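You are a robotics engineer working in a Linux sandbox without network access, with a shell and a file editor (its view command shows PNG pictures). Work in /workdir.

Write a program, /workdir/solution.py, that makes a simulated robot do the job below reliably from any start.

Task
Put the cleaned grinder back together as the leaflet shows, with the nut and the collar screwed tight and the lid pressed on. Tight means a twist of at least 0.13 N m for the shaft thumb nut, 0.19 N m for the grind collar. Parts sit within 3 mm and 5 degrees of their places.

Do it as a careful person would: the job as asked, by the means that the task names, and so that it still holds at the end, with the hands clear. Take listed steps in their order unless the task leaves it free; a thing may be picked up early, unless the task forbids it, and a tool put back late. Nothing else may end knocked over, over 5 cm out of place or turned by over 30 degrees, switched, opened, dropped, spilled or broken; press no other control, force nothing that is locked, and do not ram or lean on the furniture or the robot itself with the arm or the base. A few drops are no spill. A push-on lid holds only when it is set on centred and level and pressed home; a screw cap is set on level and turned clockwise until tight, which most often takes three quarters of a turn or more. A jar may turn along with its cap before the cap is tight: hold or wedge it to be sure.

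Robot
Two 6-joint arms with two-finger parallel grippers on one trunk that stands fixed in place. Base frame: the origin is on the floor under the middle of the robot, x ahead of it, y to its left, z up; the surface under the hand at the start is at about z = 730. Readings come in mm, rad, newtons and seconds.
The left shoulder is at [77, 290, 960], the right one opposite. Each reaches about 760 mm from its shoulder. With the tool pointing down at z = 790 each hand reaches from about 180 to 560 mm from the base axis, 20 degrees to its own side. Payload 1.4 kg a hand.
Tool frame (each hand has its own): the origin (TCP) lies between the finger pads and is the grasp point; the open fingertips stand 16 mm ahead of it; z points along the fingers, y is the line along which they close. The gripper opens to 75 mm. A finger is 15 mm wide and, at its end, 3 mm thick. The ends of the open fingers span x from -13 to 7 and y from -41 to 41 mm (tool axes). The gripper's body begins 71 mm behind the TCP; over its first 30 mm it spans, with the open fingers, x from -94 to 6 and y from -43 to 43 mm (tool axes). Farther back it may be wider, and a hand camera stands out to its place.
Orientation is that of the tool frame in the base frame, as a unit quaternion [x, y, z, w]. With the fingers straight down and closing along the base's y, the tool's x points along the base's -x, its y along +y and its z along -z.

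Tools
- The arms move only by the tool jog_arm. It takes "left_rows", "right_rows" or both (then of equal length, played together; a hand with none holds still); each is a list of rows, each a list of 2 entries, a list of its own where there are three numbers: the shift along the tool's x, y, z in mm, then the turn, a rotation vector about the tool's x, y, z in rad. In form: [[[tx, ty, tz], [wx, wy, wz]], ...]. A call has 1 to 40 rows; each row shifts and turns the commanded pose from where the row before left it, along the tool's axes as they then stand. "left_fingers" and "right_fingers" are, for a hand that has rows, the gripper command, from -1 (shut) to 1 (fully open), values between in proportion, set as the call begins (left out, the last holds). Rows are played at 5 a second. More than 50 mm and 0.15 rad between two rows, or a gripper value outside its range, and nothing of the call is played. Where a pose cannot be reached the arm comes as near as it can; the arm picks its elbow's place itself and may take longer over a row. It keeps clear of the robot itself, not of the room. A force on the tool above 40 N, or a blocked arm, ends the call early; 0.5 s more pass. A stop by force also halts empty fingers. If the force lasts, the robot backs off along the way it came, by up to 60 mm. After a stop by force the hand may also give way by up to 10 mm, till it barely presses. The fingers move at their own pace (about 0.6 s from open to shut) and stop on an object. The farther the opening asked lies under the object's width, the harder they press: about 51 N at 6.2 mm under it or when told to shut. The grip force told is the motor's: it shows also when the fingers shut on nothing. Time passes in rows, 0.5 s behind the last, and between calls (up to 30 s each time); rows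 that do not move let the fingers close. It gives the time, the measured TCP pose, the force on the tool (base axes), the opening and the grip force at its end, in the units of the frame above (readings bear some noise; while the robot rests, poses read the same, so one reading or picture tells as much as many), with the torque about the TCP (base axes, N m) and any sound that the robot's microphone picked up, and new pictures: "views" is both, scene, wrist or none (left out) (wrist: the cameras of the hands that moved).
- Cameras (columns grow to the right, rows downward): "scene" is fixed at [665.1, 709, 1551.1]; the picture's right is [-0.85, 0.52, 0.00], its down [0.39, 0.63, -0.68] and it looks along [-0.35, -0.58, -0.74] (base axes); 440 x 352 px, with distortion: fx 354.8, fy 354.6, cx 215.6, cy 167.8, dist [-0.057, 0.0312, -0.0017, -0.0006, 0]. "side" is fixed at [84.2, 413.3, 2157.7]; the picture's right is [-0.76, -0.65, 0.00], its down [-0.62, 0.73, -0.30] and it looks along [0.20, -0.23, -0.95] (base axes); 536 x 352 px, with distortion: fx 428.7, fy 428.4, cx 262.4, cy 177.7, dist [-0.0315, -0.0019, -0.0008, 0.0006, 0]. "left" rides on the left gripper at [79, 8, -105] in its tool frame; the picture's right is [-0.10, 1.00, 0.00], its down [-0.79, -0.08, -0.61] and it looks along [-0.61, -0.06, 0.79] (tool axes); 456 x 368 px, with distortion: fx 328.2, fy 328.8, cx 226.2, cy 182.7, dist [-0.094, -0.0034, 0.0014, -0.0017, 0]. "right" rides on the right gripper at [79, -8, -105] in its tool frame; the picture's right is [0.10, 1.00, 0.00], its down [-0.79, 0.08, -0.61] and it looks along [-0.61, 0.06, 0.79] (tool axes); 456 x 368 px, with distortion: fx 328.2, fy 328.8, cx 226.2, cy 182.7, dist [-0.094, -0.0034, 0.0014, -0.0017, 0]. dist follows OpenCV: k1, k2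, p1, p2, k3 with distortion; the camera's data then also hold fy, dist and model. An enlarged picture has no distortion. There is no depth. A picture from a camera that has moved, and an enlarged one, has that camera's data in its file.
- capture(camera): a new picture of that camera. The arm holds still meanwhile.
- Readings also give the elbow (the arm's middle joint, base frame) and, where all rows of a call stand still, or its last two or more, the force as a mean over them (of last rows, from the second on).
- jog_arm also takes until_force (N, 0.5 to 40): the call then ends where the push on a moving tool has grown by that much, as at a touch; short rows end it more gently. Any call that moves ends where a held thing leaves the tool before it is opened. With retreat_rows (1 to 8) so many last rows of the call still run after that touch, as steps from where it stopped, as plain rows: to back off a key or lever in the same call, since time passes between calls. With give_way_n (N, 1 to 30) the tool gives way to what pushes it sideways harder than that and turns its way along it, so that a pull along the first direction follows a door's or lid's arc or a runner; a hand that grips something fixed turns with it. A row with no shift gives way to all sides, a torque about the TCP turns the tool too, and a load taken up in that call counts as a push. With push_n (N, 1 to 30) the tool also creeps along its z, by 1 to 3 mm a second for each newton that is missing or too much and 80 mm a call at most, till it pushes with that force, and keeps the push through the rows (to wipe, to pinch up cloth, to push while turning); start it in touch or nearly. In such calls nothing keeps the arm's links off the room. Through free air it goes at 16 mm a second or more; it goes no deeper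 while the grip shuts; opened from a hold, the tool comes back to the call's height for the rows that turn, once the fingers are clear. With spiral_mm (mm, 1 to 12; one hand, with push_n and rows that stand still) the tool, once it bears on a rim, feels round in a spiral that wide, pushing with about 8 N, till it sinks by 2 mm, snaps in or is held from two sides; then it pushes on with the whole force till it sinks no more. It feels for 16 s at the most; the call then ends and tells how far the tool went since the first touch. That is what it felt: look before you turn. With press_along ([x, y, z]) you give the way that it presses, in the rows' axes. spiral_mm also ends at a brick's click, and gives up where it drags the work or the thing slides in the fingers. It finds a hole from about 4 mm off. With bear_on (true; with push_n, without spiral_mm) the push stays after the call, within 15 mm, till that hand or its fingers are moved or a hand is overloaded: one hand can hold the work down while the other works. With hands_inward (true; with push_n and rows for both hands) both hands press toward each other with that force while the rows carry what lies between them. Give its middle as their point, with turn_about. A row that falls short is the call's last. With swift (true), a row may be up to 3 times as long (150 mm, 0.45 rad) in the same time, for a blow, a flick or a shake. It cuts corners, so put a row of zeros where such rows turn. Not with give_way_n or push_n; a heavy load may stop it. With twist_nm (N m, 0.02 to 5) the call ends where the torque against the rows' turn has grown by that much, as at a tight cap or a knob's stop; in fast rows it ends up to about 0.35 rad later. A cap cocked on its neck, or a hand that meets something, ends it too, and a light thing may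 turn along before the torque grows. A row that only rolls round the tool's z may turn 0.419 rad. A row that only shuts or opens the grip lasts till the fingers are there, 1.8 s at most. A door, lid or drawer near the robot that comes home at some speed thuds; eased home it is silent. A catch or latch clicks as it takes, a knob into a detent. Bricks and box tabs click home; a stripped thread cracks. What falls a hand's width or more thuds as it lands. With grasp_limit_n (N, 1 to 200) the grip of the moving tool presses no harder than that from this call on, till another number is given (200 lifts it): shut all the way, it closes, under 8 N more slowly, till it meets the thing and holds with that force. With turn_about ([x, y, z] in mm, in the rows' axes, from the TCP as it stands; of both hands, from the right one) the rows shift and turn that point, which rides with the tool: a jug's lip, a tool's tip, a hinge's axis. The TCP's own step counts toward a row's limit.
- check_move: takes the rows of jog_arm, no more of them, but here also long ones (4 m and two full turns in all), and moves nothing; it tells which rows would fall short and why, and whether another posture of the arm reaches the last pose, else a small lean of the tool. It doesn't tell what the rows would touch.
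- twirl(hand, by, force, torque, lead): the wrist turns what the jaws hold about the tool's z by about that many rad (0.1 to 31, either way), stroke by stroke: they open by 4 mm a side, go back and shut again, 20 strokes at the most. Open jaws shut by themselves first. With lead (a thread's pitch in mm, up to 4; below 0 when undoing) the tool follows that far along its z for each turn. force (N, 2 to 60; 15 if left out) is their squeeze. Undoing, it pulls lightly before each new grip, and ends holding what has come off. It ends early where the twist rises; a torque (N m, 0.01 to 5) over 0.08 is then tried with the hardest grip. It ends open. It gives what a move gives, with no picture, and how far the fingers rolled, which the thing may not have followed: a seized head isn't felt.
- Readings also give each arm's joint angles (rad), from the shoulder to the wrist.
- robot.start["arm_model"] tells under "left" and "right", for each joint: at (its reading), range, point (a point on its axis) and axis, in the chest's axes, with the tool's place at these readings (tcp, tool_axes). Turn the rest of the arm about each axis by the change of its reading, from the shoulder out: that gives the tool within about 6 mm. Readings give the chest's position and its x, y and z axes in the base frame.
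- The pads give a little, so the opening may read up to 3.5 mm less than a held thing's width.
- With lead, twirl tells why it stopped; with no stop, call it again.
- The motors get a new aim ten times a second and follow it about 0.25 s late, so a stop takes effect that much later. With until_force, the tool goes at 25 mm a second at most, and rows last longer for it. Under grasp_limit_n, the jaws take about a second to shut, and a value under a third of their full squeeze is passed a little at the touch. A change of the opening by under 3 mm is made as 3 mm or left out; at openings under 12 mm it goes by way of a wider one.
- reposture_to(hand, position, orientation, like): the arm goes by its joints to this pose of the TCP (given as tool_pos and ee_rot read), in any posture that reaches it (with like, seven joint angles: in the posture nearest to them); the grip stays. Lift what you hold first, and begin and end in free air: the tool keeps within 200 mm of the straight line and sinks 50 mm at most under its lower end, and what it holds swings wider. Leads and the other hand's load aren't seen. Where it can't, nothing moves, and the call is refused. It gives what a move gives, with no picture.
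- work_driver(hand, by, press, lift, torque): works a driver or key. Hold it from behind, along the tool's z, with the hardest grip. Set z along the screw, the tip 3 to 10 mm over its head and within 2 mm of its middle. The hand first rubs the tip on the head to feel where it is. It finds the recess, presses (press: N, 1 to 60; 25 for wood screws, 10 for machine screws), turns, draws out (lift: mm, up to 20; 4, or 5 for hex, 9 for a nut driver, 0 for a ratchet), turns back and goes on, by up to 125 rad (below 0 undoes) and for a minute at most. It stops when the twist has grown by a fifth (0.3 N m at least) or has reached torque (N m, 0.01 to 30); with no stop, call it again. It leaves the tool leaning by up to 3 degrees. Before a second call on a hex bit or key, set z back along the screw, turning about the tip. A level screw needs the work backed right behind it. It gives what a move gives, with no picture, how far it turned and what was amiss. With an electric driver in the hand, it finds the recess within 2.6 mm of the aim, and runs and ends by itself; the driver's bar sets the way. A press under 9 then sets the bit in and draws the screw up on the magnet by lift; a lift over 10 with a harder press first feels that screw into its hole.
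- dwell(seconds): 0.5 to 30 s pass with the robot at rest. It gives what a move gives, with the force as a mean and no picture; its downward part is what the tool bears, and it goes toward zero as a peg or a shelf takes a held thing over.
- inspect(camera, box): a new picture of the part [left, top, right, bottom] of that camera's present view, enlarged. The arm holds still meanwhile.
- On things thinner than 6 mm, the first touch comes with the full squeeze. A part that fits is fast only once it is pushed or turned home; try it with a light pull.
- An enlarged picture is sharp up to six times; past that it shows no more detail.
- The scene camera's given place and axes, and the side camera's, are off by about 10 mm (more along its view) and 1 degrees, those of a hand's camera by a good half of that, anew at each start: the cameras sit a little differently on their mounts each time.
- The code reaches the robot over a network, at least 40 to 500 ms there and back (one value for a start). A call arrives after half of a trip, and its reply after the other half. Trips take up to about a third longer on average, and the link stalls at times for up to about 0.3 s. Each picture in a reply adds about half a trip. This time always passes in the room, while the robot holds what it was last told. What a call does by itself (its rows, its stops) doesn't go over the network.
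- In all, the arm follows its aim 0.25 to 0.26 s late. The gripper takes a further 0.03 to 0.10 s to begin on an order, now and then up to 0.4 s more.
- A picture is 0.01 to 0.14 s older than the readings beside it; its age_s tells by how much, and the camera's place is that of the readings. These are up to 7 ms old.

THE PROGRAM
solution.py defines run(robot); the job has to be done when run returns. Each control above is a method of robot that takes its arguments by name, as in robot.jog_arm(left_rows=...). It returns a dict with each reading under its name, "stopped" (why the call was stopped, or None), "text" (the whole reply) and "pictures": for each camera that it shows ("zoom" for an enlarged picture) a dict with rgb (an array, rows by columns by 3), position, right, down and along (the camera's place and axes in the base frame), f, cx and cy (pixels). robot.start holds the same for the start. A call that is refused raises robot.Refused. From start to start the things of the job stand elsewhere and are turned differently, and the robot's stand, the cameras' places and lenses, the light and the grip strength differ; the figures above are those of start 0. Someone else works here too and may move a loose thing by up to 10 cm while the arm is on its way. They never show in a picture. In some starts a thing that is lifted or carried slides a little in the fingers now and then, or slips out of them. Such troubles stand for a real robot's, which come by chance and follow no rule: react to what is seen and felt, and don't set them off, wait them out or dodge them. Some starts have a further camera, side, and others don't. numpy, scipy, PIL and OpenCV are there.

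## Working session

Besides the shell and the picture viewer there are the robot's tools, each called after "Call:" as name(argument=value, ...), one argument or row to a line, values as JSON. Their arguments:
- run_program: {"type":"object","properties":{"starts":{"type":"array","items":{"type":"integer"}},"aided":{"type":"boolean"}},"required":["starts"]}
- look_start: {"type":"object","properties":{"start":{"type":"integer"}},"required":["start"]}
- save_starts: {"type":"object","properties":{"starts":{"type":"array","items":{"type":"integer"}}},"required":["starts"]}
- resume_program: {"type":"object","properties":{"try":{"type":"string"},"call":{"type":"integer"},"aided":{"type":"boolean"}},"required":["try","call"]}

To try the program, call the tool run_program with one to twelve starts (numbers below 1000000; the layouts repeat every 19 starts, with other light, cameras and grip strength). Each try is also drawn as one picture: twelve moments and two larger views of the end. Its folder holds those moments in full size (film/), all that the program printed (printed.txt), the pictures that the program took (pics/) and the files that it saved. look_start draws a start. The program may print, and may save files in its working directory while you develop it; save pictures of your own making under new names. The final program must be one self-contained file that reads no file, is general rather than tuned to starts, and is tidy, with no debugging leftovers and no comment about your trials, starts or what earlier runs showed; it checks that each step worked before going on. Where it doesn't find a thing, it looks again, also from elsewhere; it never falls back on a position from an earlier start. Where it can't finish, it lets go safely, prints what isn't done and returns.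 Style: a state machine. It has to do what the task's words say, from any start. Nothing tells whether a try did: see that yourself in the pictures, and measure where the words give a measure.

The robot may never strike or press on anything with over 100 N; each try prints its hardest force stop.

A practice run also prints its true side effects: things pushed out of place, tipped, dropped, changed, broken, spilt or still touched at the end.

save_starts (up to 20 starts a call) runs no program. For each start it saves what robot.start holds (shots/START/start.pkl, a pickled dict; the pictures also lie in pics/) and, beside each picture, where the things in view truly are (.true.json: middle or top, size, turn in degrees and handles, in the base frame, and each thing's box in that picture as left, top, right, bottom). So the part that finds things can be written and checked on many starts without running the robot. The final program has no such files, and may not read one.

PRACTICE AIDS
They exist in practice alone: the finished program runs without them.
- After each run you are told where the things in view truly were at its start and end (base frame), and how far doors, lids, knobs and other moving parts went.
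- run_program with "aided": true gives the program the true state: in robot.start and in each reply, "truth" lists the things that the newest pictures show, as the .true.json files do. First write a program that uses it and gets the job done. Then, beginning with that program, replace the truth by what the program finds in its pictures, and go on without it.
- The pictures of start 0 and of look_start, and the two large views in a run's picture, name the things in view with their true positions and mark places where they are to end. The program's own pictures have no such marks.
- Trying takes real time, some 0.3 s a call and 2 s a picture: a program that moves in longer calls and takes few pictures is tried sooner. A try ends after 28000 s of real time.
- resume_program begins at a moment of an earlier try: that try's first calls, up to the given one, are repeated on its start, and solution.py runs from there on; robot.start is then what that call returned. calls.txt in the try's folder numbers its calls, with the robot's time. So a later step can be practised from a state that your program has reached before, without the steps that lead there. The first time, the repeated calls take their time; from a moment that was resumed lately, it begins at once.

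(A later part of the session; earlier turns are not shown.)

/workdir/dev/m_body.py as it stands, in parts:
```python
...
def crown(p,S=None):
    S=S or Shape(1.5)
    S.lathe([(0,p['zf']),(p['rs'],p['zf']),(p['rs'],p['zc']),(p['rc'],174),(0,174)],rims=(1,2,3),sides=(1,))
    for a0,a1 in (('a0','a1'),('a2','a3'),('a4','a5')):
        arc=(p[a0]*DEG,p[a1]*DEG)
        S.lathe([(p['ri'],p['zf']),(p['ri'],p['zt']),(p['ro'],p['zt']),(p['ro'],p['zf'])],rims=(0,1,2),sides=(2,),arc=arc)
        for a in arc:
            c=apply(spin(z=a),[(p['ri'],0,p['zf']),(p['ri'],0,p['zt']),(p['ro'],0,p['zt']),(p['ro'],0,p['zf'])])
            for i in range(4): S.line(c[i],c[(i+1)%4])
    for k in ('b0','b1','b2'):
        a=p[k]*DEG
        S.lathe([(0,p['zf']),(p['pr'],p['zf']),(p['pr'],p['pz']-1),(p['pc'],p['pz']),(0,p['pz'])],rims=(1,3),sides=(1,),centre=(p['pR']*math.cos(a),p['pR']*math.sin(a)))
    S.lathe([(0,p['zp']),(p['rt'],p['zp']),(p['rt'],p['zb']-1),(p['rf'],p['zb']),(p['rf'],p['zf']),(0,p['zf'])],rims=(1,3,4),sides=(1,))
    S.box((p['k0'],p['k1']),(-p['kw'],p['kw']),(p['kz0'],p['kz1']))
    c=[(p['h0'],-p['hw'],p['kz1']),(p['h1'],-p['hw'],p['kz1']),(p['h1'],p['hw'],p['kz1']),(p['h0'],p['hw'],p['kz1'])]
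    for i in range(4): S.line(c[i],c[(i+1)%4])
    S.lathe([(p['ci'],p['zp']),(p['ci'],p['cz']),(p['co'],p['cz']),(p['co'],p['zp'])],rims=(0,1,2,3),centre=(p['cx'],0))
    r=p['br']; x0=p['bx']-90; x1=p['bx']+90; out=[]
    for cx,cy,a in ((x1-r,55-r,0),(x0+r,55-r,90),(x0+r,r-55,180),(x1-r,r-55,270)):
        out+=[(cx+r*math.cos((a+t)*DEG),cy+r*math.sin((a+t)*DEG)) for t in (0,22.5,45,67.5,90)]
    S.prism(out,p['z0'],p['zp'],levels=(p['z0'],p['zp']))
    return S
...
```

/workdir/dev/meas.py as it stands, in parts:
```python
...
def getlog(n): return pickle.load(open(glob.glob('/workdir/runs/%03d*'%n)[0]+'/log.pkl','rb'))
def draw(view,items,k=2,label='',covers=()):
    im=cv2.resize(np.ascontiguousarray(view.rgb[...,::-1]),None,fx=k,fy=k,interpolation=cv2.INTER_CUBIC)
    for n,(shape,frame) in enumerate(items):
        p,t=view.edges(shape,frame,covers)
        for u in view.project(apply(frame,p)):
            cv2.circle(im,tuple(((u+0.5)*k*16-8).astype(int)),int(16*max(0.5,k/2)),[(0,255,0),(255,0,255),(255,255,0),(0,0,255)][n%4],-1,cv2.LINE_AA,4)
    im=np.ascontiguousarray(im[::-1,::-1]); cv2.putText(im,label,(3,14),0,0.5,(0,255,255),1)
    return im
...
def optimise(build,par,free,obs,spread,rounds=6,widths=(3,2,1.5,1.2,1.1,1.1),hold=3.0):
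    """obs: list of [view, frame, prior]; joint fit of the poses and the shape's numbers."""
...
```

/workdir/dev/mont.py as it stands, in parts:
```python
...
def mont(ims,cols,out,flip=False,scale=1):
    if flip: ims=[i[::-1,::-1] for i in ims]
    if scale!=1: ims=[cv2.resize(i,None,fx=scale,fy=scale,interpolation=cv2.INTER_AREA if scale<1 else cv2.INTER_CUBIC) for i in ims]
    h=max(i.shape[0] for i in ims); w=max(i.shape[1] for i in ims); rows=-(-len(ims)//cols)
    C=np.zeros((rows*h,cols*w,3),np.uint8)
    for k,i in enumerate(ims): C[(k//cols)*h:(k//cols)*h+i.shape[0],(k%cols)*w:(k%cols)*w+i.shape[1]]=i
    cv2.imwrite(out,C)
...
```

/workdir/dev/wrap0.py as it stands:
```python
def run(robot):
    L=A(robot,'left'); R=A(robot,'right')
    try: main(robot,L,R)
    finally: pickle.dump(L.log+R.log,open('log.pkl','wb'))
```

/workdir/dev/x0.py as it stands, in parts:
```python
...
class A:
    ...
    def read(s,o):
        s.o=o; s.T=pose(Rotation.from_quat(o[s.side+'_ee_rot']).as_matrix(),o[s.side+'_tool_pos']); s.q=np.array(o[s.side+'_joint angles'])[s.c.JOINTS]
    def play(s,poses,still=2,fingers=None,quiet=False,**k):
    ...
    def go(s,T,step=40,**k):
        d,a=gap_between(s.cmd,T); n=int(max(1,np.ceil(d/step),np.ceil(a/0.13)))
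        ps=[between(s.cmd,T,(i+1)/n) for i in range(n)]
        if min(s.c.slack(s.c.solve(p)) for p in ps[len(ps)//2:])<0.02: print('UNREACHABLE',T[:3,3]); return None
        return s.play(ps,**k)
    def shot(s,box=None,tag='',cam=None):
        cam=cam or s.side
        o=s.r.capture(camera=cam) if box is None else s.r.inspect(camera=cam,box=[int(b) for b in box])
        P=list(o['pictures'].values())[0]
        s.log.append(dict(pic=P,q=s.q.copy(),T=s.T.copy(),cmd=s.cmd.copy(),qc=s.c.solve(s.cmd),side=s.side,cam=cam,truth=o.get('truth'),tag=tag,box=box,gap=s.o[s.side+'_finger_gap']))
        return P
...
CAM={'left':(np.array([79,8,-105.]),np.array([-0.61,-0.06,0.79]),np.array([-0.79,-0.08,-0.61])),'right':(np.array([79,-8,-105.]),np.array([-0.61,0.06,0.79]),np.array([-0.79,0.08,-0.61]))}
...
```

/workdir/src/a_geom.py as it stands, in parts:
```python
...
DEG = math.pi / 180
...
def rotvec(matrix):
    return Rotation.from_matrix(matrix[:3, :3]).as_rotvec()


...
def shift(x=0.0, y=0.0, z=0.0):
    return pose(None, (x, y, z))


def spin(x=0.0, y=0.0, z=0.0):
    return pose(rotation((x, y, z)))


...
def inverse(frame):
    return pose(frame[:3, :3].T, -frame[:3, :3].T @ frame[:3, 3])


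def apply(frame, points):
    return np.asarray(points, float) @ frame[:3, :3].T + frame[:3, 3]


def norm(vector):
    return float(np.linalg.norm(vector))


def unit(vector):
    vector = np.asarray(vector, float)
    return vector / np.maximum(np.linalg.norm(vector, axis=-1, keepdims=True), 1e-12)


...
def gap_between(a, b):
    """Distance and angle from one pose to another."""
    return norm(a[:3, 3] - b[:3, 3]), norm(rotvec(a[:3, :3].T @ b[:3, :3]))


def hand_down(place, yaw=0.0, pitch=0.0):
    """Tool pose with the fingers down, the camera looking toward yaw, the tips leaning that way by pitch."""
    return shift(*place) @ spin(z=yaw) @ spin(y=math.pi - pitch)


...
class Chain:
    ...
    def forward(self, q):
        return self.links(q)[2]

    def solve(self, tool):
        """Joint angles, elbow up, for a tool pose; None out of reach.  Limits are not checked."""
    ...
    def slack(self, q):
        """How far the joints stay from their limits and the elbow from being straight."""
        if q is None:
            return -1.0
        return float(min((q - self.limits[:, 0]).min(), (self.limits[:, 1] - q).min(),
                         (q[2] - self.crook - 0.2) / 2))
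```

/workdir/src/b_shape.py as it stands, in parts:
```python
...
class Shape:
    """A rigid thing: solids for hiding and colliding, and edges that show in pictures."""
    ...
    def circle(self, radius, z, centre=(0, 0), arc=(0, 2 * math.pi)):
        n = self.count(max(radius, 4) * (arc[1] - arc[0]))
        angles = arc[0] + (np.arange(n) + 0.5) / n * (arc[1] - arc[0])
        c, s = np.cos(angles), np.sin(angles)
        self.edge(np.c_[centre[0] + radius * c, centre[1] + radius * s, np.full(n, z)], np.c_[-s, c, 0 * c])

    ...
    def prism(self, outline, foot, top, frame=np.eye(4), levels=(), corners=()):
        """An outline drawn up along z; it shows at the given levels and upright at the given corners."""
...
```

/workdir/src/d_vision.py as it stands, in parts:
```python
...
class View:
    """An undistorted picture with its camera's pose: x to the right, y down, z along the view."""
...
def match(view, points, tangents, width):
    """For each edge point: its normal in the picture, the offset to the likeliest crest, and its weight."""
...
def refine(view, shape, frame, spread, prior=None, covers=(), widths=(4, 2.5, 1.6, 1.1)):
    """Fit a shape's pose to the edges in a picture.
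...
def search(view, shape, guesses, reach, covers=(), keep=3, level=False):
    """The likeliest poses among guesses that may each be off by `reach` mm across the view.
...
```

View /workdir/tmp/a.png

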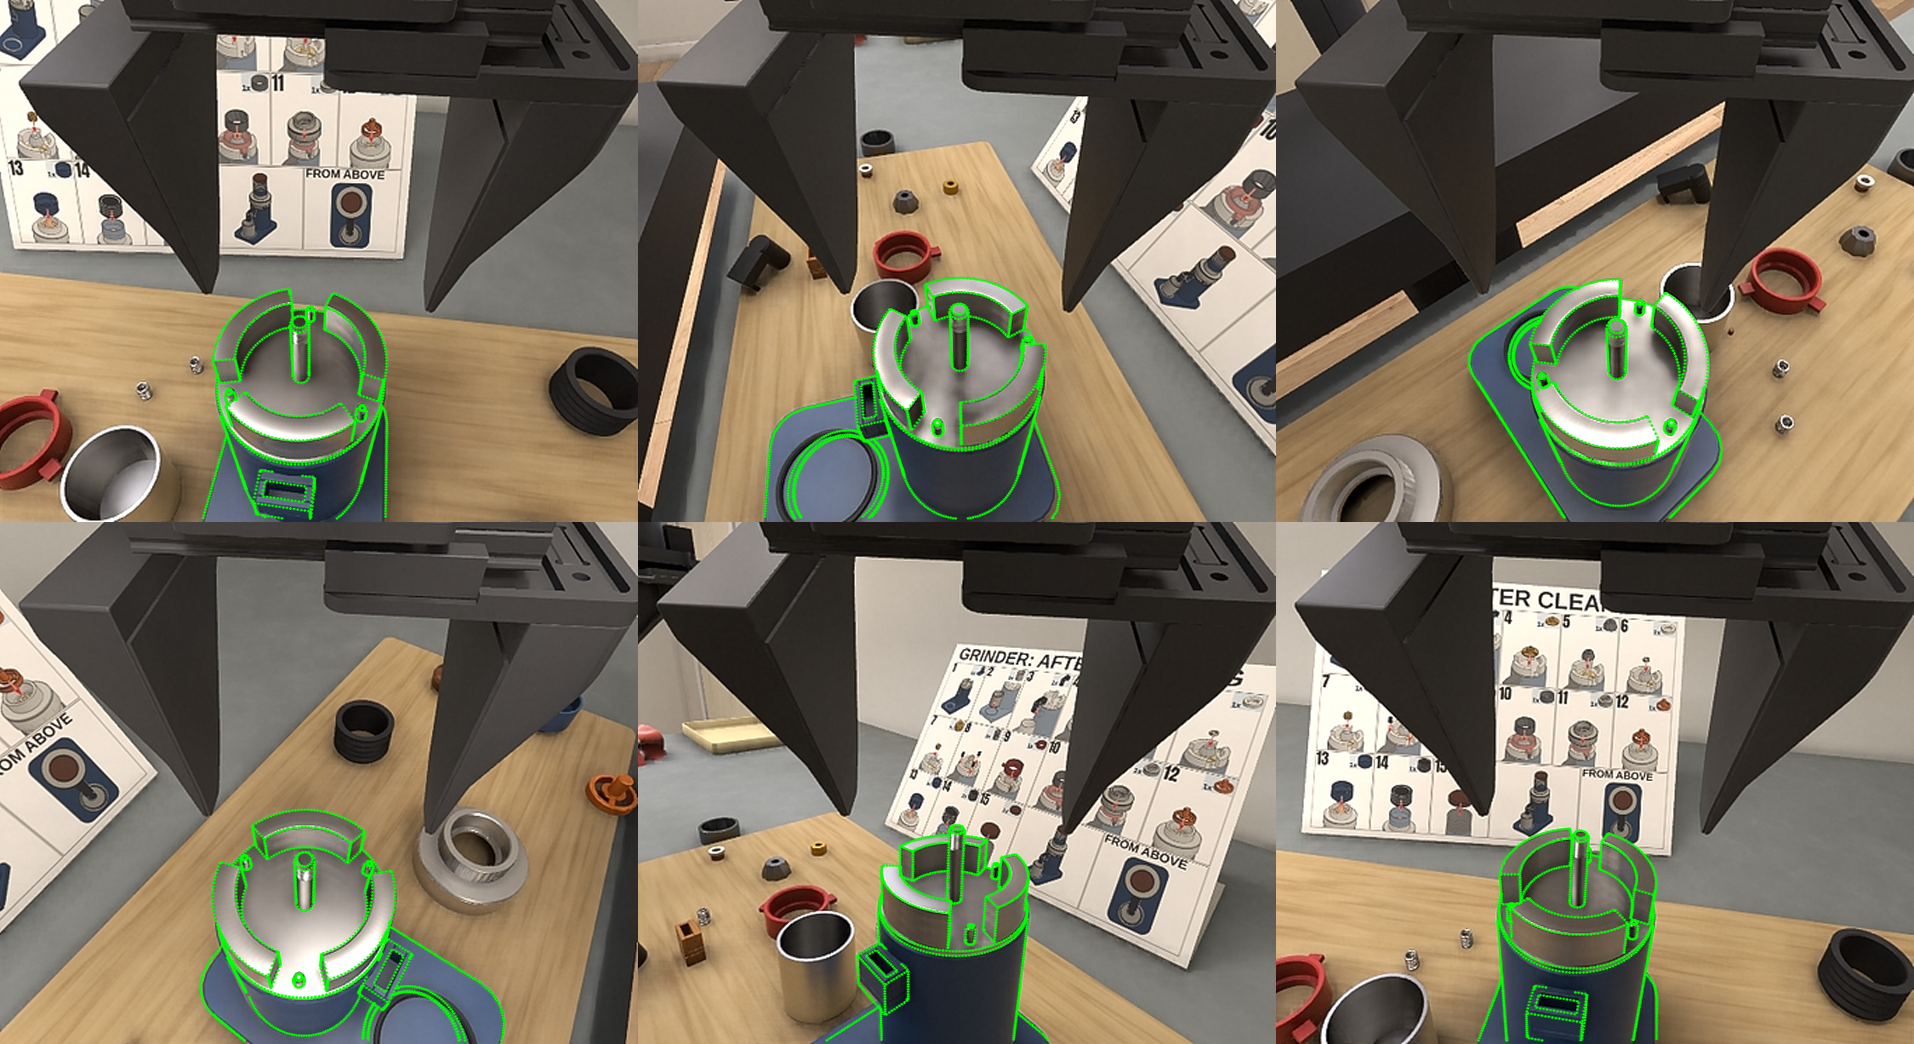

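```bash
cd /workdir && cat > dev/m_body2.py <<'EOF'
__name__='x'
exec(open('/workdir/dev/m_body.py').read())
par,fr=pickle.load(open('/workdir/tmp/body1.pkl','rb'))
par.update(a0=-43,a1=43,a2=77,a3=163,a4=197,a5=283,b0=60,b1=180,b2=300,cx=78,ci=27.5,co=30.5,h0=42.5,h1=48.5,k1=51)
log=getlog(8); S=crown(par); obs=[]
F0=shift(354,-12,741)@spin(z=179*DEG)
for k,i in enumerate(range(38,76,2)):
    v=View(log[i]['pic'])
    if 2*k<len(fr): F=fr[2*k]
    else:
        g=search(v,S,[shift(*(unit(F0[:3,3]+(0,0,100)-v.eye)*d))@F0 for d in (-16,-8,0,8,16)],25)
        F=max([refine(v,S,x,[20,20,20,.1,.1,.1],widths=(6,4,3,2)) for x in g],key=lambda f:f.score).frame
    obs.append([v,F,F]); obs.append([View(log[i+1]['pic']),F,F])
free=[k for k in par if k[0]!='a' and k not in ('b0','b1','b2','k0')]
par=optimise(crown,par,free,obs,[20,20,20,.1,.1,.1],rounds=9,widths=(3,3,2.5,2,1.5,1.2,1.1),hold=2)
S=crown(par)
mont([draw(obs[i][0],[(S,obs[i][1])],1.4) for i in (15,23,25,27,31,35)],3,'/workdir/tmp/a.png')
pickle.dump((par,[o[1] for o in obs]),open('/workdir/tmp/body2.pkl','wb'))
for o,e in zip(obs,log[38:]): print(e['tag'],e['q'],o[1][:3,3],rotvec(o[1]@inverse(F0))/DEG)
EOF
python3 dev/m_body2.py
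```

```text
scores [0.81 0.76 0.83 0.8  0.83 0.77 0.82 0.77 0.83 0.78 0.81 0.77 0.82 0.8  0.83 0.8  0.83 0.78 0.86 0.76 0.78 0.75 0.78 0.82 0.75 0.78 0.79 0.72 0.73 0.8  0.79 0.53 0.7  0.68 0.73 0.49 0.72 0.55]
zf=129.48(0.06) zt=149.60(0.06) ri=29.61(0.02) ro=39.56(0.03) rs=3.97(0.01) zc=172.21(0.08) rc=2.99(0.03) rt=42.19(0.02) rf=41.18(0.02) zb=127.26(0.07) pR=34.86(0.03) pr=2.22(0.02) pz=138.79(0.07) pc=1.26(0.02) zp=22.88(0.11) k1=54.24(0.04) kw=11.96(0.02) kz0=97.97(0.09) kz1=115.57(0.07) h0=45.25(0.04) h1=51.64(0.04) hw=8.77(0.04) ci=29.44(0.02) co=29.94(0.02) cz=24.71(0.11) cx=87.35(0.04) bx=38.78(0.05) br=21.33(0.12) z0=9.49(0.23)
top:wide [0.74 0.53 1.21 1.3  1.66 0.74] [360.46  -8.96 738.62] [ 0.73 -1.49 -0.06]
top [0.74 0.53 1.21 1.3  1.66 0.74] [360.42  -8.55 738.65] [ 0.8  -1.48  0.  ]
top:wide [0.76 0.54 1.2  1.27 1.6  0.16] [358.83  -6.77 738.64] [ 0.6  -1.68 -0.15]
top [0.76 0.54 1.2  1.27 1.6  0.16] [358.64  -6.62 738.67] [ 0.6  -1.63 -0.03]
top:wide [ 0.79  0.54  1.21  1.27  1.52 -0.42] [356.13  -6.86 739.33] [ 0.43 -1.81 -0.03]
top [ 0.79  0.54  1.21  1.27  1.52 -0.42] [355.66  -6.43 739.09] [ 0.52 -1.69 -0.08]
top:wide [ 0.88  0.62  1.11  1.41  1.57 -1.03] [353.69  -7.6  738.61] [ 0.74 -2.13 -0.07]
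top [ 0.88  0.62  1.11  1.41  1.57 -1.03] [353.21  -8.2  738.61] [ 0.53 -1.97  0.16]
top:wide [ 0.9   0.53  1.26  1.36  1.57 -1.45] [352.92  -8.51 738.91] [ 0.99 -2.26  0.02]
top [ 0.9   0.53  1.26  1.36  1.57 -1.45] [352.92  -9.44 739.21] [ 0.71 -2.28  0.21]
top:wide [0.65 0.58 1.18 1.39 1.57 1.26] [361.28 -13.43 736.96] [ 0.9  -1.52 -0.33]
top [0.65 0.58 1.18 1.39 1.57 1.26] [361.65 -13.1  736.92] [ 1.   -1.62 -0.27]
top:wide [0.65 0.47 1.34 1.33 1.57 1.77] [360.72 -14.52 737.35] [ 1.22 -1.73 -0.14]
top [0.65 0.47 1.34 1.33 1.57 1.77] [361.23 -14.71 737.43] [ 1.1  -1.89 -0.19]
top:wide [0.78 0.24 1.6  0.96 1.61 0.08] [359.31  -5.69 741.64] [ 0.65 -1.58 -0.48]
top [0.78 0.24 1.6  0.96 1.61 0.08] [359.07  -5.29 741.99] [ 0.82 -1.66 -0.32]
top:wide [ 0.8  -0.11  2.05  0.61  1.63  0.09] [360.03  -5.57 746.03] [ 0.84 -1.61 -0.72]
top [ 0.8  -0.11  2.05  0.61  1.63  0.09] [359.91  -5.12 746.25] [ 0.97 -1.65 -0.65]
top:wide [ 0.69  0.32  1.49  1.1   1.31 -0.85] [357.31  -9.34 739.55] [ 0.12 -1.97 -0.53]
top [ 0.69  0.32  1.49  1.1   1.31 -0.85] [357.1   -9.27 740.06] [ 0.28 -1.95 -0.45]
top:wide [0.91 0.23 1.6  1.03 1.91 0.86] [361.05  -5.86 743.52] [ 1.25 -1.33 -0.25]
top [0.91 0.23 1.6  1.03 1.91 0.86] [361.53  -5.53 743.71] [ 1.27 -1.53 -0.39]
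pocket:wide [0.9  0.3  1.57 1.16 1.71 0.89] [362.23  -7.76 740.92] [ 1.24 -1.68 -0.55]
pocket [0.9  0.3  1.57 1.16 1.71 0.89] [361.36  -7.25 741.95] [ 1.32 -1.7  -0.38]
pocket:wide [0.88 0.28 1.61 1.1  1.64 0.35] [360.25  -6.27 741.36] [ 1.1  -1.68 -0.54]
pocket [0.88 0.28 1.61 1.1  1.64 0.35] [359.99  -5.91 741.21] [ 1.06 -1.61 -0.11]
pocket:wide [ 0.8   0.13  1.74  1.03  1.47 -0.41] [358.51  -6.8  742.21] [ 0.74 -1.86 -0.57]
pocket [ 0.8   0.13  1.74  1.03  1.47 -0.41] [357.46  -7.41 741.95] [ 0.46 -1.51 -0.81]
pocket:wide [0.9  0.35 1.5  1.26 1.74 1.42] [360.97  -8.59 740.8 ] [ 1.43 -1.68  0.19]
pocket [0.9  0.35 1.5  1.26 1.74 1.42] [360.03  -8.41 740.57] [ 1.42 -1.26 -0.12]
base:wide [0.91 0.29 1.54 1.3  1.57 0.93] [358.56  -6.41 739.72] [ 1.19 -1.35  0.04]
base [0.91 0.29 1.54 1.3  1.57 0.93] [351.39  -5.74 739.13] [1.33 1.5  0.45]
base:wide [0.9  0.29 1.55 1.31 1.57 0.21] [358.68  -6.7  740.01] [ 1.11 -1.74 -0.46]
base [0.9  0.29 1.55 1.31 1.57 0.21] [357.66  -6.93 740.93] [ 0.92 -1.6   0.1 ]
base:wide [ 0.77  0.05  1.83  1.13  1.48 -0.62] [357.96  -8.36 741.43] [ 0.46 -1.95 -0.44]
base [ 0.77  0.05  1.83  1.13  1.48 -0.62] [354.82 -19.48 750.59] [-0.15 -1.86 -2.23]
base:wide [0.93 0.29 1.54 1.31 1.57 1.45] [359.25  -7.15 740.05] [ 1.59 -1.45  0.04]
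base [0.93 0.29 1.54 1.31 1.57 1.45] [353.08  -6.94 739.02] [ 1.58  1.2  -0.3 ]
```

View /workdir/tmp/a.png

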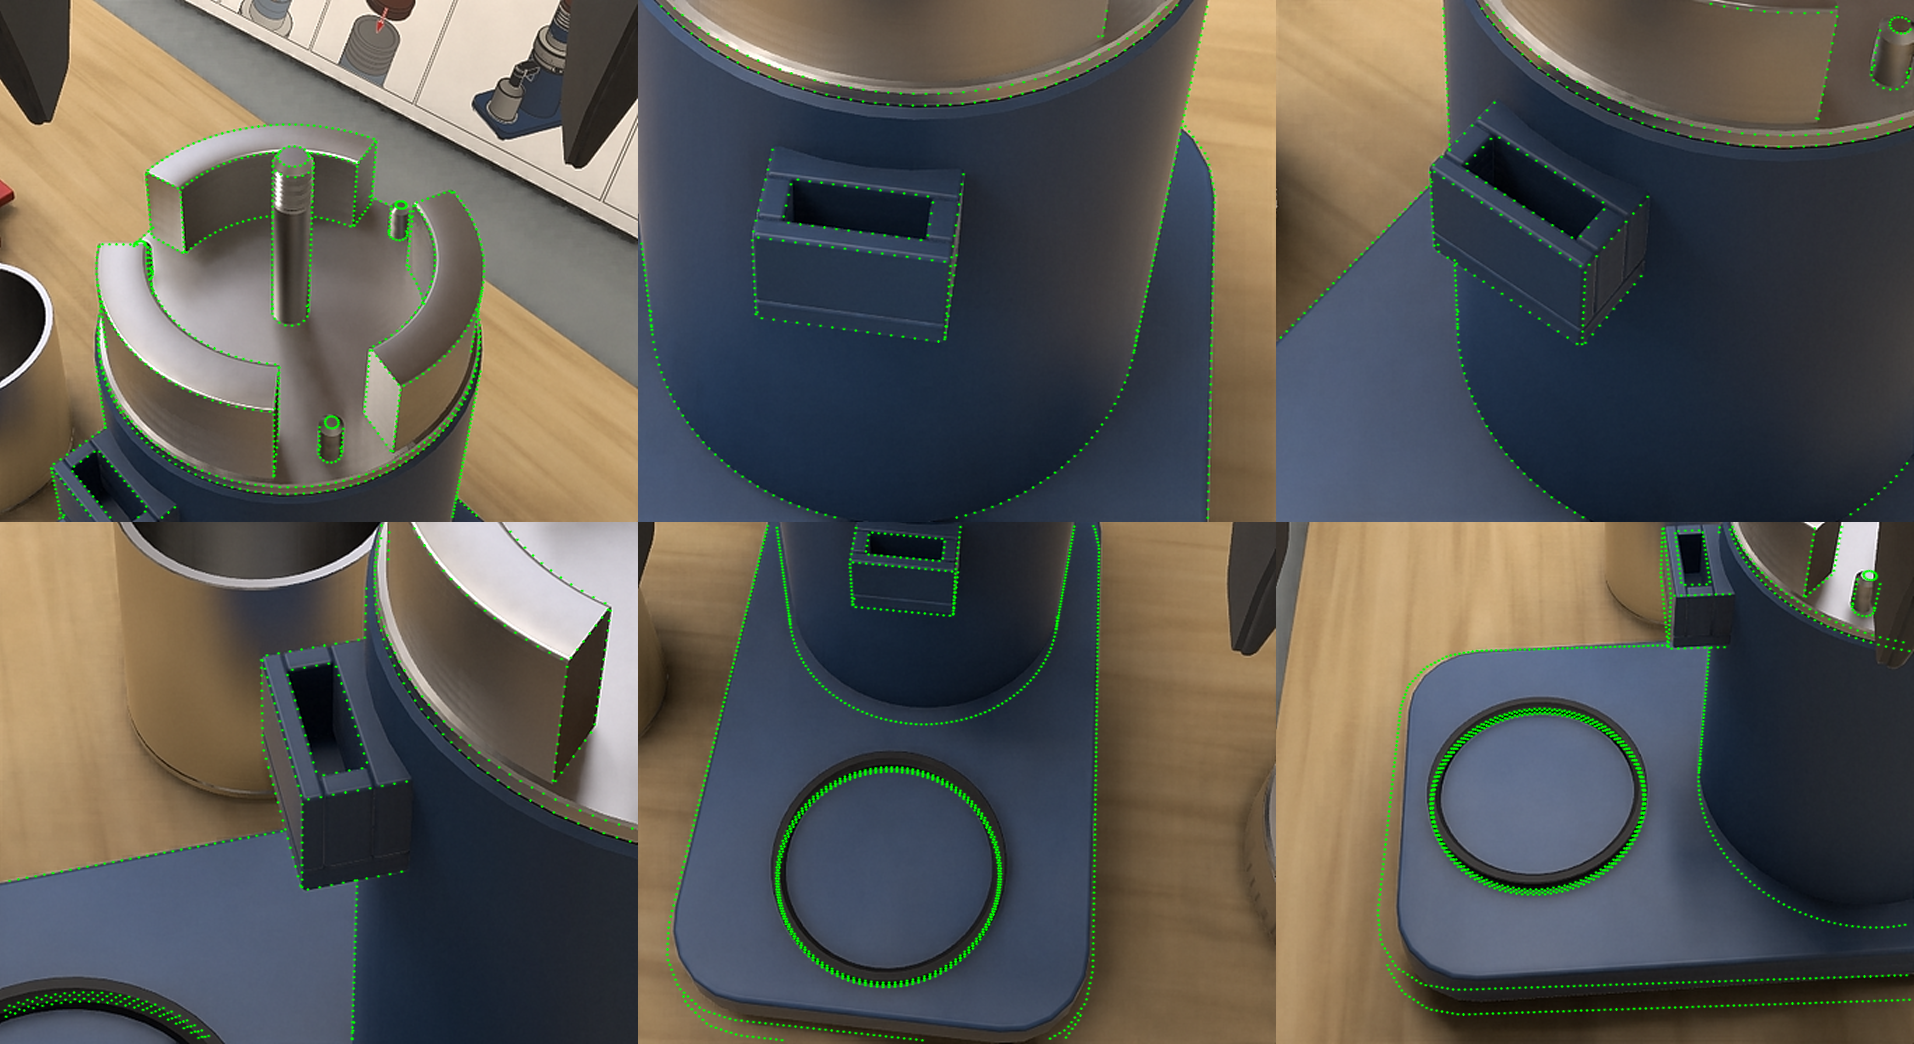

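```bash
cd /workdir && cat > dev/m_body3.py <<'EOF'
__name__='x'
exec(open('/workdir/dev/m_body.py').read())
par,fr=pickle.load(open('/workdir/tmp/body2.pkl','rb'))
log=getlog(8)
obs=[[View(log[38+i]['pic']),fr[i if i<22 else i//2*2],fr[i if i<22 else i//2*2]] for i in range(38)]
par.update(cx=85,ci=27.5,co=30.5,bx=36,zp=23,cz=25.5,z0=9)
# grid the ring on the base views with the poses held
best=[]
for cx in np.arange(80,90,1.):
  for cz in np.arange(20,30,1.):
    S=Shape(2); S.circle(27.5,cz,(cx,0)); S.circle(30.5,cz,(cx,0))
    s=np.mean([match(o[0],apply(o[1],S.points),S.tangents@o[1][:3,:3].T,1.5)[2].mean() for o in obs[30:]]); best.append((s,cx,cz))
print(sorted(best)[-4:]); _,par['cx'],par['cz']=max(best); par['zp']=par['cz']-3
free=[k for k in par if k[0]!='a' and k not in ('b0','b1','b2','k0')]
par=optimise(crown,par,free,obs,[20,20,20,.1,.1,.1],rounds=9,widths=(2,2,2,2,1.5,1.2,1.1),hold=2)
S=crown(par)
mont([draw(obs[i][0],[(S,obs[i][1])],1.4) for i in (31,33,35)],3,'/workdir/tmp/a.png')
pickle.dump((par,[o[1] for o in obs]),open('/workdir/tmp/body3.pkl','wb'))
EOF
python3 dev/m_body3.py
```

```text
[(np.float64(0.688019096316044), np.float64(89.0), np.float64(20.0)), (np.float64(0.7006919750294964), np.float64(89.0), np.float64(21.0)), (np.float64(0.7042947032176954), np.float64(89.0), np.float64(23.0)), (np.float64(0.713838631702223), np.float64(89.0), np.float64(22.0))]
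scores [0.81 0.76 0.84 0.8  0.85 0.79 0.85 0.8  0.85 0.79 0.82 0.77 0.84 0.8  0.82 0.8  0.83 0.78 0.88 0.78 0.78 0.75 0.82 0.86 0.81 0.78 0.84 0.8  0.79 0.81 0.83 0.82 0.75 0.78 0.76 0.81 0.77 0.76]
zf=129.31(0.06) zt=149.51(0.06) ri=29.78(0.02) ro=39.80(0.02) rs=3.99(0.01) zc=172.19(0.08) rc=3.01(0.03) rt=42.38(0.02) rf=41.43(0.02) zb=127.07(0.07) pR=35.07(0.03) pr=2.23(0.02) pz=138.66(0.07) pc=1.26(0.02) zp=23.64(0.10) k1=54.54(0.03) kw=12.03(0.02) kz0=97.66(0.09) kz1=115.39(0.07) h0=45.54(0.04) h1=51.99(0.04) hw=8.83(0.04) ci=27.83(0.02) co=32.05(0.02) cz=24.00(0.11) cx=89.86(0.04) bx=38.75(0.04) br=21.55(0.10) z0=8.74(0.17)
```

View /workdir/tmp/a.png

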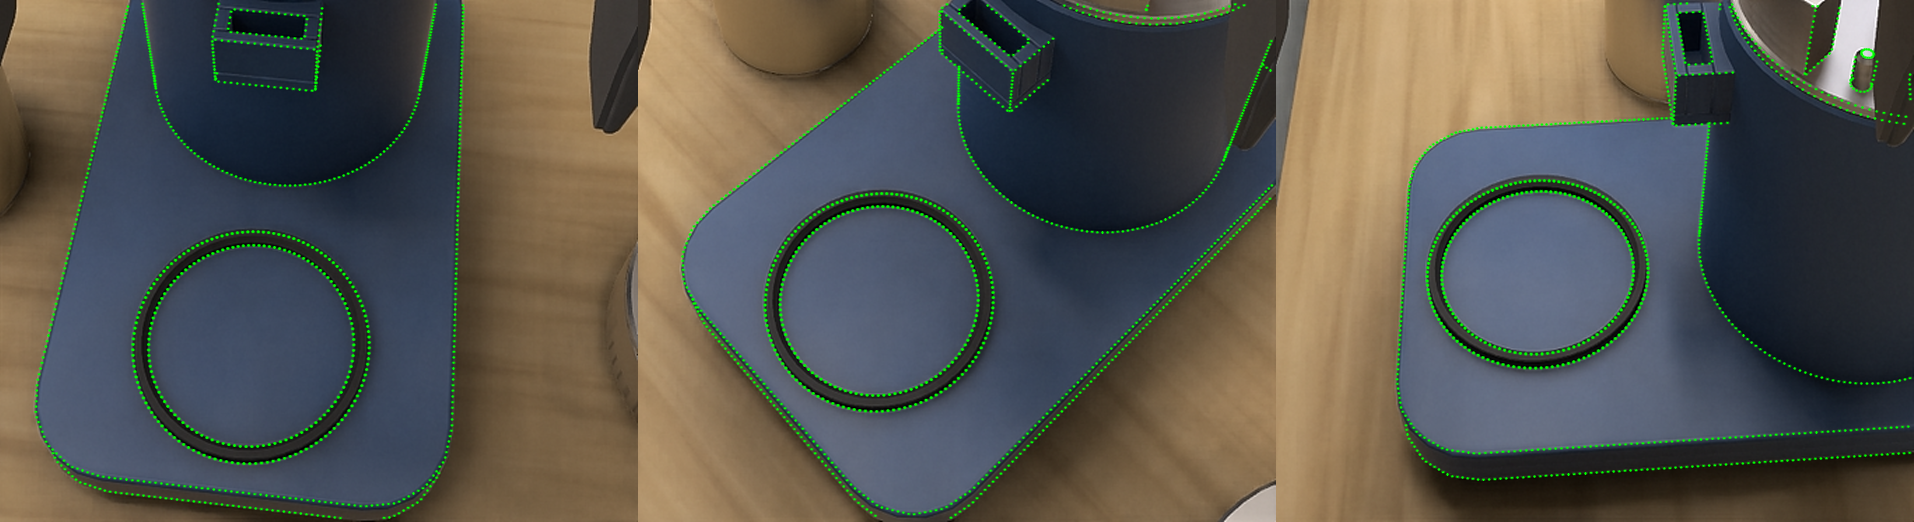

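```bash
cd /workdir && python3 - <<'EOF'
s=open('dev/m_body.py').read()
s=s.replace("""    S.prism(out,p['z0'],p['zp'],levels=(p['z0'],p['zp']))""","""    S.prism(out,p['z0'],p['zp']-p['ch'],levels=(p['z0'],p['zp']-p['ch']))
    S.prism([(p['bx']+(x-p['bx'])*(90-p['ch'])/90,y*(55-p['ch'])/55) for x,y in out],p['z0'],p['zp'],levels=(p['zp'],))""")
s=s.replace("(p['rt'],p['zb']-1),(p['rf'],p['zb']),(p['rf'],p['zf']),(0,p['zf'])],rims=(1,3,4)","(p['rt'],p['zb2']),(p['rf'],p['zb']),(p['rf'],p['zf']),(0,p['zf'])],rims=(1,2,3,4)")
open('dev/m_body.py','w').write(s)
EOF
cat > dev/m_body4.py <<'EOF'
__name__='x'
exec(open('/workdir/dev/m_body.py').read())
par,fr=pickle.load(open('/workdir/tmp/body3.pkl','rb'))
log=getlog(8)
obs=[[View(log[38+i]['pic']),fr[i],fr[i]] for i in range(38)]
par.update(ch=1.5,zb2=125,cz=25.5,zp=23,ci=28,co=31.3)
free=[k for k in par if k[0]!='a' and k not in ('b0','b1','b2','k0')]
par=optimise(crown,par,free,obs,[20,20,20,.1,.1,.1],rounds=12,widths=(2,2,1.5,1.2,1.1),hold=2)
pickle.dump((par,[o[1] for o in obs]),open('/workdir/tmp/body4.pkl','wb'))
EOF
python3 dev/m_body4.py
cat src/a_geom.py dev/x0.py dev/wrap0.py > solution.py; cat >> solution.py <<'EOF'
def main(robot,L,R):
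    rng=np.random.default_rng(1)
    t=[t for t in robot.start['truth'] if 'body' in t['name']][0]
    B=shift(*t['centre'])@spin(z=(t['yaw']-90)*DEG)@shift(-38,0,-87)
    top=apply(B,(0,0,140)); mid=apply(B,(15,0,90))
    for a,o,sg in ((L,R,1),(R,L,-1)):
        o.go(hand_down((280,-sg*380,980),0,0)); a.go(hand_down((300,sg*250,980),0,0))
        n=0
        while n<26:
            c,al,dn=CAM[a.side]
            T=shift(rng.uniform(220,520),sg*rng.uniform(-60,450),rng.uniform(930,1030))@spin(z=rng.uniform(-2.4,2.4))@spin(y=math.pi-rng.uniform(-0.2,0.9))@spin(x=rng.uniform(-.3,.3))
            eye=apply(T,c); v=T[:3,:3].T@(mid-eye); dist=norm(v); v/=dist
            x=v@np.cross(dn,al)/(v@al); y=v@dn/(v@al)
            if not(v@al>0 and abs(x)<0.3 and -0.4<y<-0.22 and dist>200 and norm(T[:3,3]-top)>85 and eye[0]>170): continue
            q=a.c.solve(T)
            if a.c.slack(q)<0.06: continue
            q0=a.c.solve(a.cmd); m=int(np.abs(q-q0).max()/0.09)+1
            ps=[a.c.forward(q0+(q-q0)*(i+1)/m) for i in range(m)]
            if m>36 or min(p[2,3] for p in ps)<928 or max(gap_between(p,r)[0] for p,r in zip([a.cmd]+ps,ps))>49 or max(gap_between(p,r)[1] for p,r in zip([a.cmd]+ps,ps))>0.149: continue
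            a.play(ps,quiet=True); n+=1
            u=np.array([226+328*x,183+328*y]); h=min(184,105*328/dist+15)
            a.shot([max(0,u[0]-h*1.24),max(0,u[1]-h),min(456,u[0]+h*1.24),u[1]+h],tag='cal')
    R.go(hand_down((280,-380,980),0,0))
    a=L; T0=hand_down(top+(-12,8,52),-50*DEG,5*DEG); a.go(hand_down((300,200,980),-50*DEG,0)); a.go(T0)
    for mode in ('plain','uni','dither'):
        for k in range(10):
            T=shift(*rng.uniform(-1.5,1.5,3))@T0; q=a.c.solve(T)
            if mode=='plain': a.play([T],still=2,quiet=True)
            if mode=='uni':
                s=np.sign(a.c.solve(shift(z=-5)@T)-q); s[[0,4,5]]=1
                d=s*np.array([.016,.03,.016,.022,.022,.025])
                a.play([a.c.forward(q-d*f) for f in (1,1,0.6,0.3,0.1,0)],still=2,quiet=True)
            if mode=='dither':
                d=np.array([.008,.018,.010,.012,.010,.012])*[1,1,-1,1,1,1]
                a.play([a.c.forward(q+d*f) for f in (1,1,-0.8,-0.8,0.6,0.6,-0.4,-0.4,0.2,0)],still=2,quiet=True)
            a.shot([100,0,360,200],tag=mode)
    print(np.sign(a.c.solve(shift(z=-5)@T)-q),a.c.solve(shift(z=-5)@T)*1000-q*1000)
EOF
```

```text
scores [0.81 0.77 0.84 0.8  0.85 0.79 0.84 0.82 0.85 0.79 0.8  0.76 0.83 0.8  0.82 0.8  0.82 0.78 0.88 0.78 0.79 0.76 0.82 0.86 0.8  0.79 0.82 0.77 0.8  0.83 0.83 0.86 0.74 0.81 0.76 0.8  0.77 0.82]
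zf=129.31(0.06) zt=149.52(0.06) ri=29.71(0.02) ro=39.71(0.02) rs=3.98(0.01) zc=172.20(0.08) rc=3.00(0.03) rt=42.37(0.02) rf=41.34(0.02) zb=127.04(0.06) pR=34.99(0.02) pr=2.23(0.02) pz=138.67(0.07) pc=1.26(0.02) zp=23.09(0.10) k1=54.47(0.03) kw=12.01(0.02) kz0=97.55(0.09) kz1=115.36(0.07) h0=45.48(0.04) h1=51.91(0.04) hw=8.81(0.04) ci=27.92(0.02) co=32.08(0.02) cz=25.09(0.10) cx=89.89(0.04) bx=38.70(0.04) br=21.32(0.08) z0=8.49(0.17) ch=0.08(0.02) zb2=125.56(0.07)
```

Call:
run_program(
  starts=[11,18],
  aided=true,
)

```text
start 11: the program ran to its end; ended at 289 s after 171 calls; force stops 0; side effects: none; picture: runs/010_start11/film.png
truly, at the start (base frame, mm): blue grinder body middle [377.0, -5.0, 827.0], turned -90.0 degrees; catch cup middle [352.0, 194.0, 769.0], turned -95.0 degrees; grinder chute middle [494.0, -8.0, 757.0], turned 177.0 degrees; brass sweeper middle [221.0, 369.0, 741.0], turned 139.0 degrees; cone burr middle [314.0, 322.0, 748.0], turned -79.0 degrees; white spacer middle [380.0, 370.0, 750.0], turned -90.0 degrees; carrier spring middle [339.0, 262.0, 747.0], turned -48.0 degrees; carrier spring middle [455.0, 119.0, 747.0], turned 48.0 degrees; carrier spring middle [389.0, 141.0, 747.0], turned -172.0 degrees; red burr carrier middle [482.0, 179.0, 752.0], turned -169.0 degrees; ring burr middle [492.0, 410.0, 751.0], turned -111.0 degrees; orange bean guard middle [227.0, -267.0, 751.0], turned 127.0 degrees; blue hopper middle [357.0, -307.0, 758.0], turned -165.0 degrees; rubber bellows middle [435.0, -216.0, 759.0], turned 87.0 degrees; shaft thumb nut middle [222.0, 292.0, 736.0], turned -46.0 degrees; grind collar middle [328.0, -134.0, 762.0], turned -72.0 degrees
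truly, at the end (base frame, mm): blue grinder body middle [377.0, -5.0, 827.0], turned -90.0 degrees; catch cup middle [352.0, 194.0, 769.0], turned -95.0 degrees; grinder chute middle [494.0, -8.0, 757.0], turned 177.0 degrees; brass sweeper middle [221.0, 369.0, 741.0], turned 139.0 degrees; cone burr middle [314.0, 322.0, 748.0], turned -79.0 degrees; white spacer middle [380.0, 370.0, 750.0], turned -90.0 degrees; carrier spring middle [339.0, 262.0, 747.0], turned -48.0 degrees; carrier spring middle [455.0, 119.0, 747.0], turned 48.0 degrees; carrier spring middle [389.0, 141.0, 747.0], turned -172.0 degrees; red burr carrier middle [482.0, 179.0, 752.0], turned -169.0 degrees; ring burr middle [492.0, 410.0, 751.0], turned -111.0 degrees; orange bean guard middle [227.0, -267.0, 751.0], turned 127.0 degrees; blue hopper middle [357.0, -307.0, 758.0], turned -165.0 degrees; rubber bellows middle [435.0, -216.0, 759.0], turned 87.0 degrees; shaft thumb nut middle [222.0, 292.0, 736.0], turned -46.0 degrees; grind collar middle [328.0, -134.0, 762.0], turned -72.0 degrees
right go [ 280. -380.  980.] err [-0.9 -1.8  1.1] rot [-0.46  0.23 -0.11] F [-0.2, 0.5, -0.3] stop None t 2.6
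left go [300. 250. 980.] err [ 0.2 -0.5 -1.6] rot [0.23 0.34 0.11] F [0.9, -0.4, 0.7] stop None t 4.2
left go [280. 380. 980.] err [ 0.3 -1.3 -1.5] rot [-0.11  0.34  0.23] F [0.1, 0.5, -0.3] stop None t 110.1
right go [ 300. -250.  980.] err [-1.6 -1.6 -0.6] rot [-0.    0.23 -0.  ] F [-1.9, 0.7, -1.0] stop None t 111.9
right go [ 280. -380.  980.] err [-0.9 -0.2  0.1] rot [ 0.   -0.23  0.11] F [-0.2, -0.6, -0.7] stop None t 215.0
left go [300. 200. 980.] err [ 1.5  0.4 -0.4] rot [-0.01  0.26  0.46] F [-0.2, 0.6, -0.3] stop None t 217.4
left go [403.   3. 932.] err [2.6 0.2 0.3] rot [-0.02 -0.18 -0.1 ] F [-3.3, 2.9, -1.1] stop None t 219.6
[ 0. -1.  1. -1.  0.  0.] [  0.    -9.31  37.49 -28.19   0.     0.  ]

start 18: the program ran to its end; ended at 331 s after 171 calls; force stops 0; side effects: none; picture: runs/010_start18/film.png
truly, at the start (base frame, mm): blue grinder body middle [377.0, -5.0, 827.0], turned -90.0 degrees; catch cup middle [314.0, 145.0, 769.0], turned 92.0 degrees; grinder chute middle [295.0, 231.0, 757.0], turned -6.0 degrees; brass sweeper middle [366.0, 495.0, 736.0], turned -62.0 degrees; cone burr middle [228.0, 294.0, 744.0], turned 107.0 degrees; white spacer middle [380.0, 370.0, 750.0], turned -90.0 degrees; carrier spring middle [387.0, 260.0, 747.0], turned -58.0 degrees; carrier spring middle [414.0, 128.0, 747.0], turned -78.0 degrees; carrier spring middle [485.0, 99.0, 747.0], turned 159.0 degrees; red burr carrier middle [486.0, 198.0, 752.0], turned 162.0 degrees; ring burr middle [439.0, 425.0, 748.0], turned 91.0 degrees; orange bean guard middle [247.0, -428.0, 751.0], turned -97.0 degrees; blue hopper middle [226.0, -281.0, 754.0], turned 116.0 degrees; rubber bellows middle [516.0, -181.0, 759.0], turned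 -25.0 degrees; shaft thumb nut middle [293.0, 509.0, 736.0], turned 131.0 degrees; grind collar middle [315.0, -155.0, 762.0], turned -90.0 degrees
truly, at the end (base frame, mm): blue grinder body middle [377.0, -5.0, 827.0], turned -90.0 degrees; catch cup middle [314.0, 145.0, 769.0], turned 92.0 degrees; grinder chute middle [295.0, 231.0, 757.0], turned -6.0 degrees; brass sweeper middle [366.0, 495.0, 736.0], turned -62.0 degrees; cone burr middle [228.0, 294.0, 744.0], turned 107.0 degrees; white spacer middle [380.0, 370.0, 750.0], turned -90.0 degrees; carrier spring middle [387.0, 260.0, 747.0], turned -58.0 degrees; carrier spring middle [414.0, 128.0, 747.0], turned -78.0 degrees; carrier spring middle [485.0, 99.0, 747.0], turned 159.0 degrees; red burr carrier middle [486.0, 198.0, 752.0], turned 162.0 degrees; ring burr middle [439.0, 425.0, 748.0], turned 91.0 degrees; orange bean guard middle [247.0, -428.0, 751.0], turned -97.0 degrees; blue hopper middle [226.0, -281.0, 754.0], turned 116.0 degrees; rubber bellows middle [516.0, -181.0, 759.0], turned -25.0 degrees; shaft thumb nut middle [293.0, 509.0, 736.0], turned 131.0 degrees; grind collar middle [315.0, -155.0, 762.0], turned -90.0 degrees
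right go [ 280. -380.  980.] err [-1.4 -4.7 -1.2] rot [-0.46  0.34 -0.23] F [0.5, -0.5, -0.4] stop None t 2.9
left go [300. 250. 980.] err [0.5 0.7 4.2] rot [ 0.34 -0.34  0.  ] F [0.1, -0.4, 0.0] stop None t 4.5
left go [280. 380. 980.] err [-1.   0.5 -2.3] rot [0.   0.46 0.11] F [0.5, 0.0, -0.8] stop None t 123.8
right go [ 300. -250.  980.] err [-0.6 -0.5  0.3] rot [0.   0.   0.11] F [-0.2, -1.2, 0.9] stop None t 125.8
right go [ 280. -380.  980.] err [0.  1.4 0.4] rot [ 0.34 -0.11 -0.11] F [-0.2, -0.2, -0.5] stop None t 242.1
left go [300. 200. 980.] err [-3.1 -0.3 -0.5] rot [-0.16  0.2   0.46] F [-0.4, 0.8, -0.4] stop None t 244.7
left go [403.   3. 932.] err [1.4 1.  0.2] rot [-0.24 -0.07  0.15] F [-1.0, 1.7, -0.8] stop None t 247.1
[ 0. -1.  1. -1.  0.  0.] [  0.    -9.34  37.57 -28.23   0.     0.  ]
```

```bash
ls /workdir/runs
```

```text
002_start2
003_start0
004_start0
005_start11
006_start11
007_start7
008_start7
009_start4
010_start11
010_start18
```

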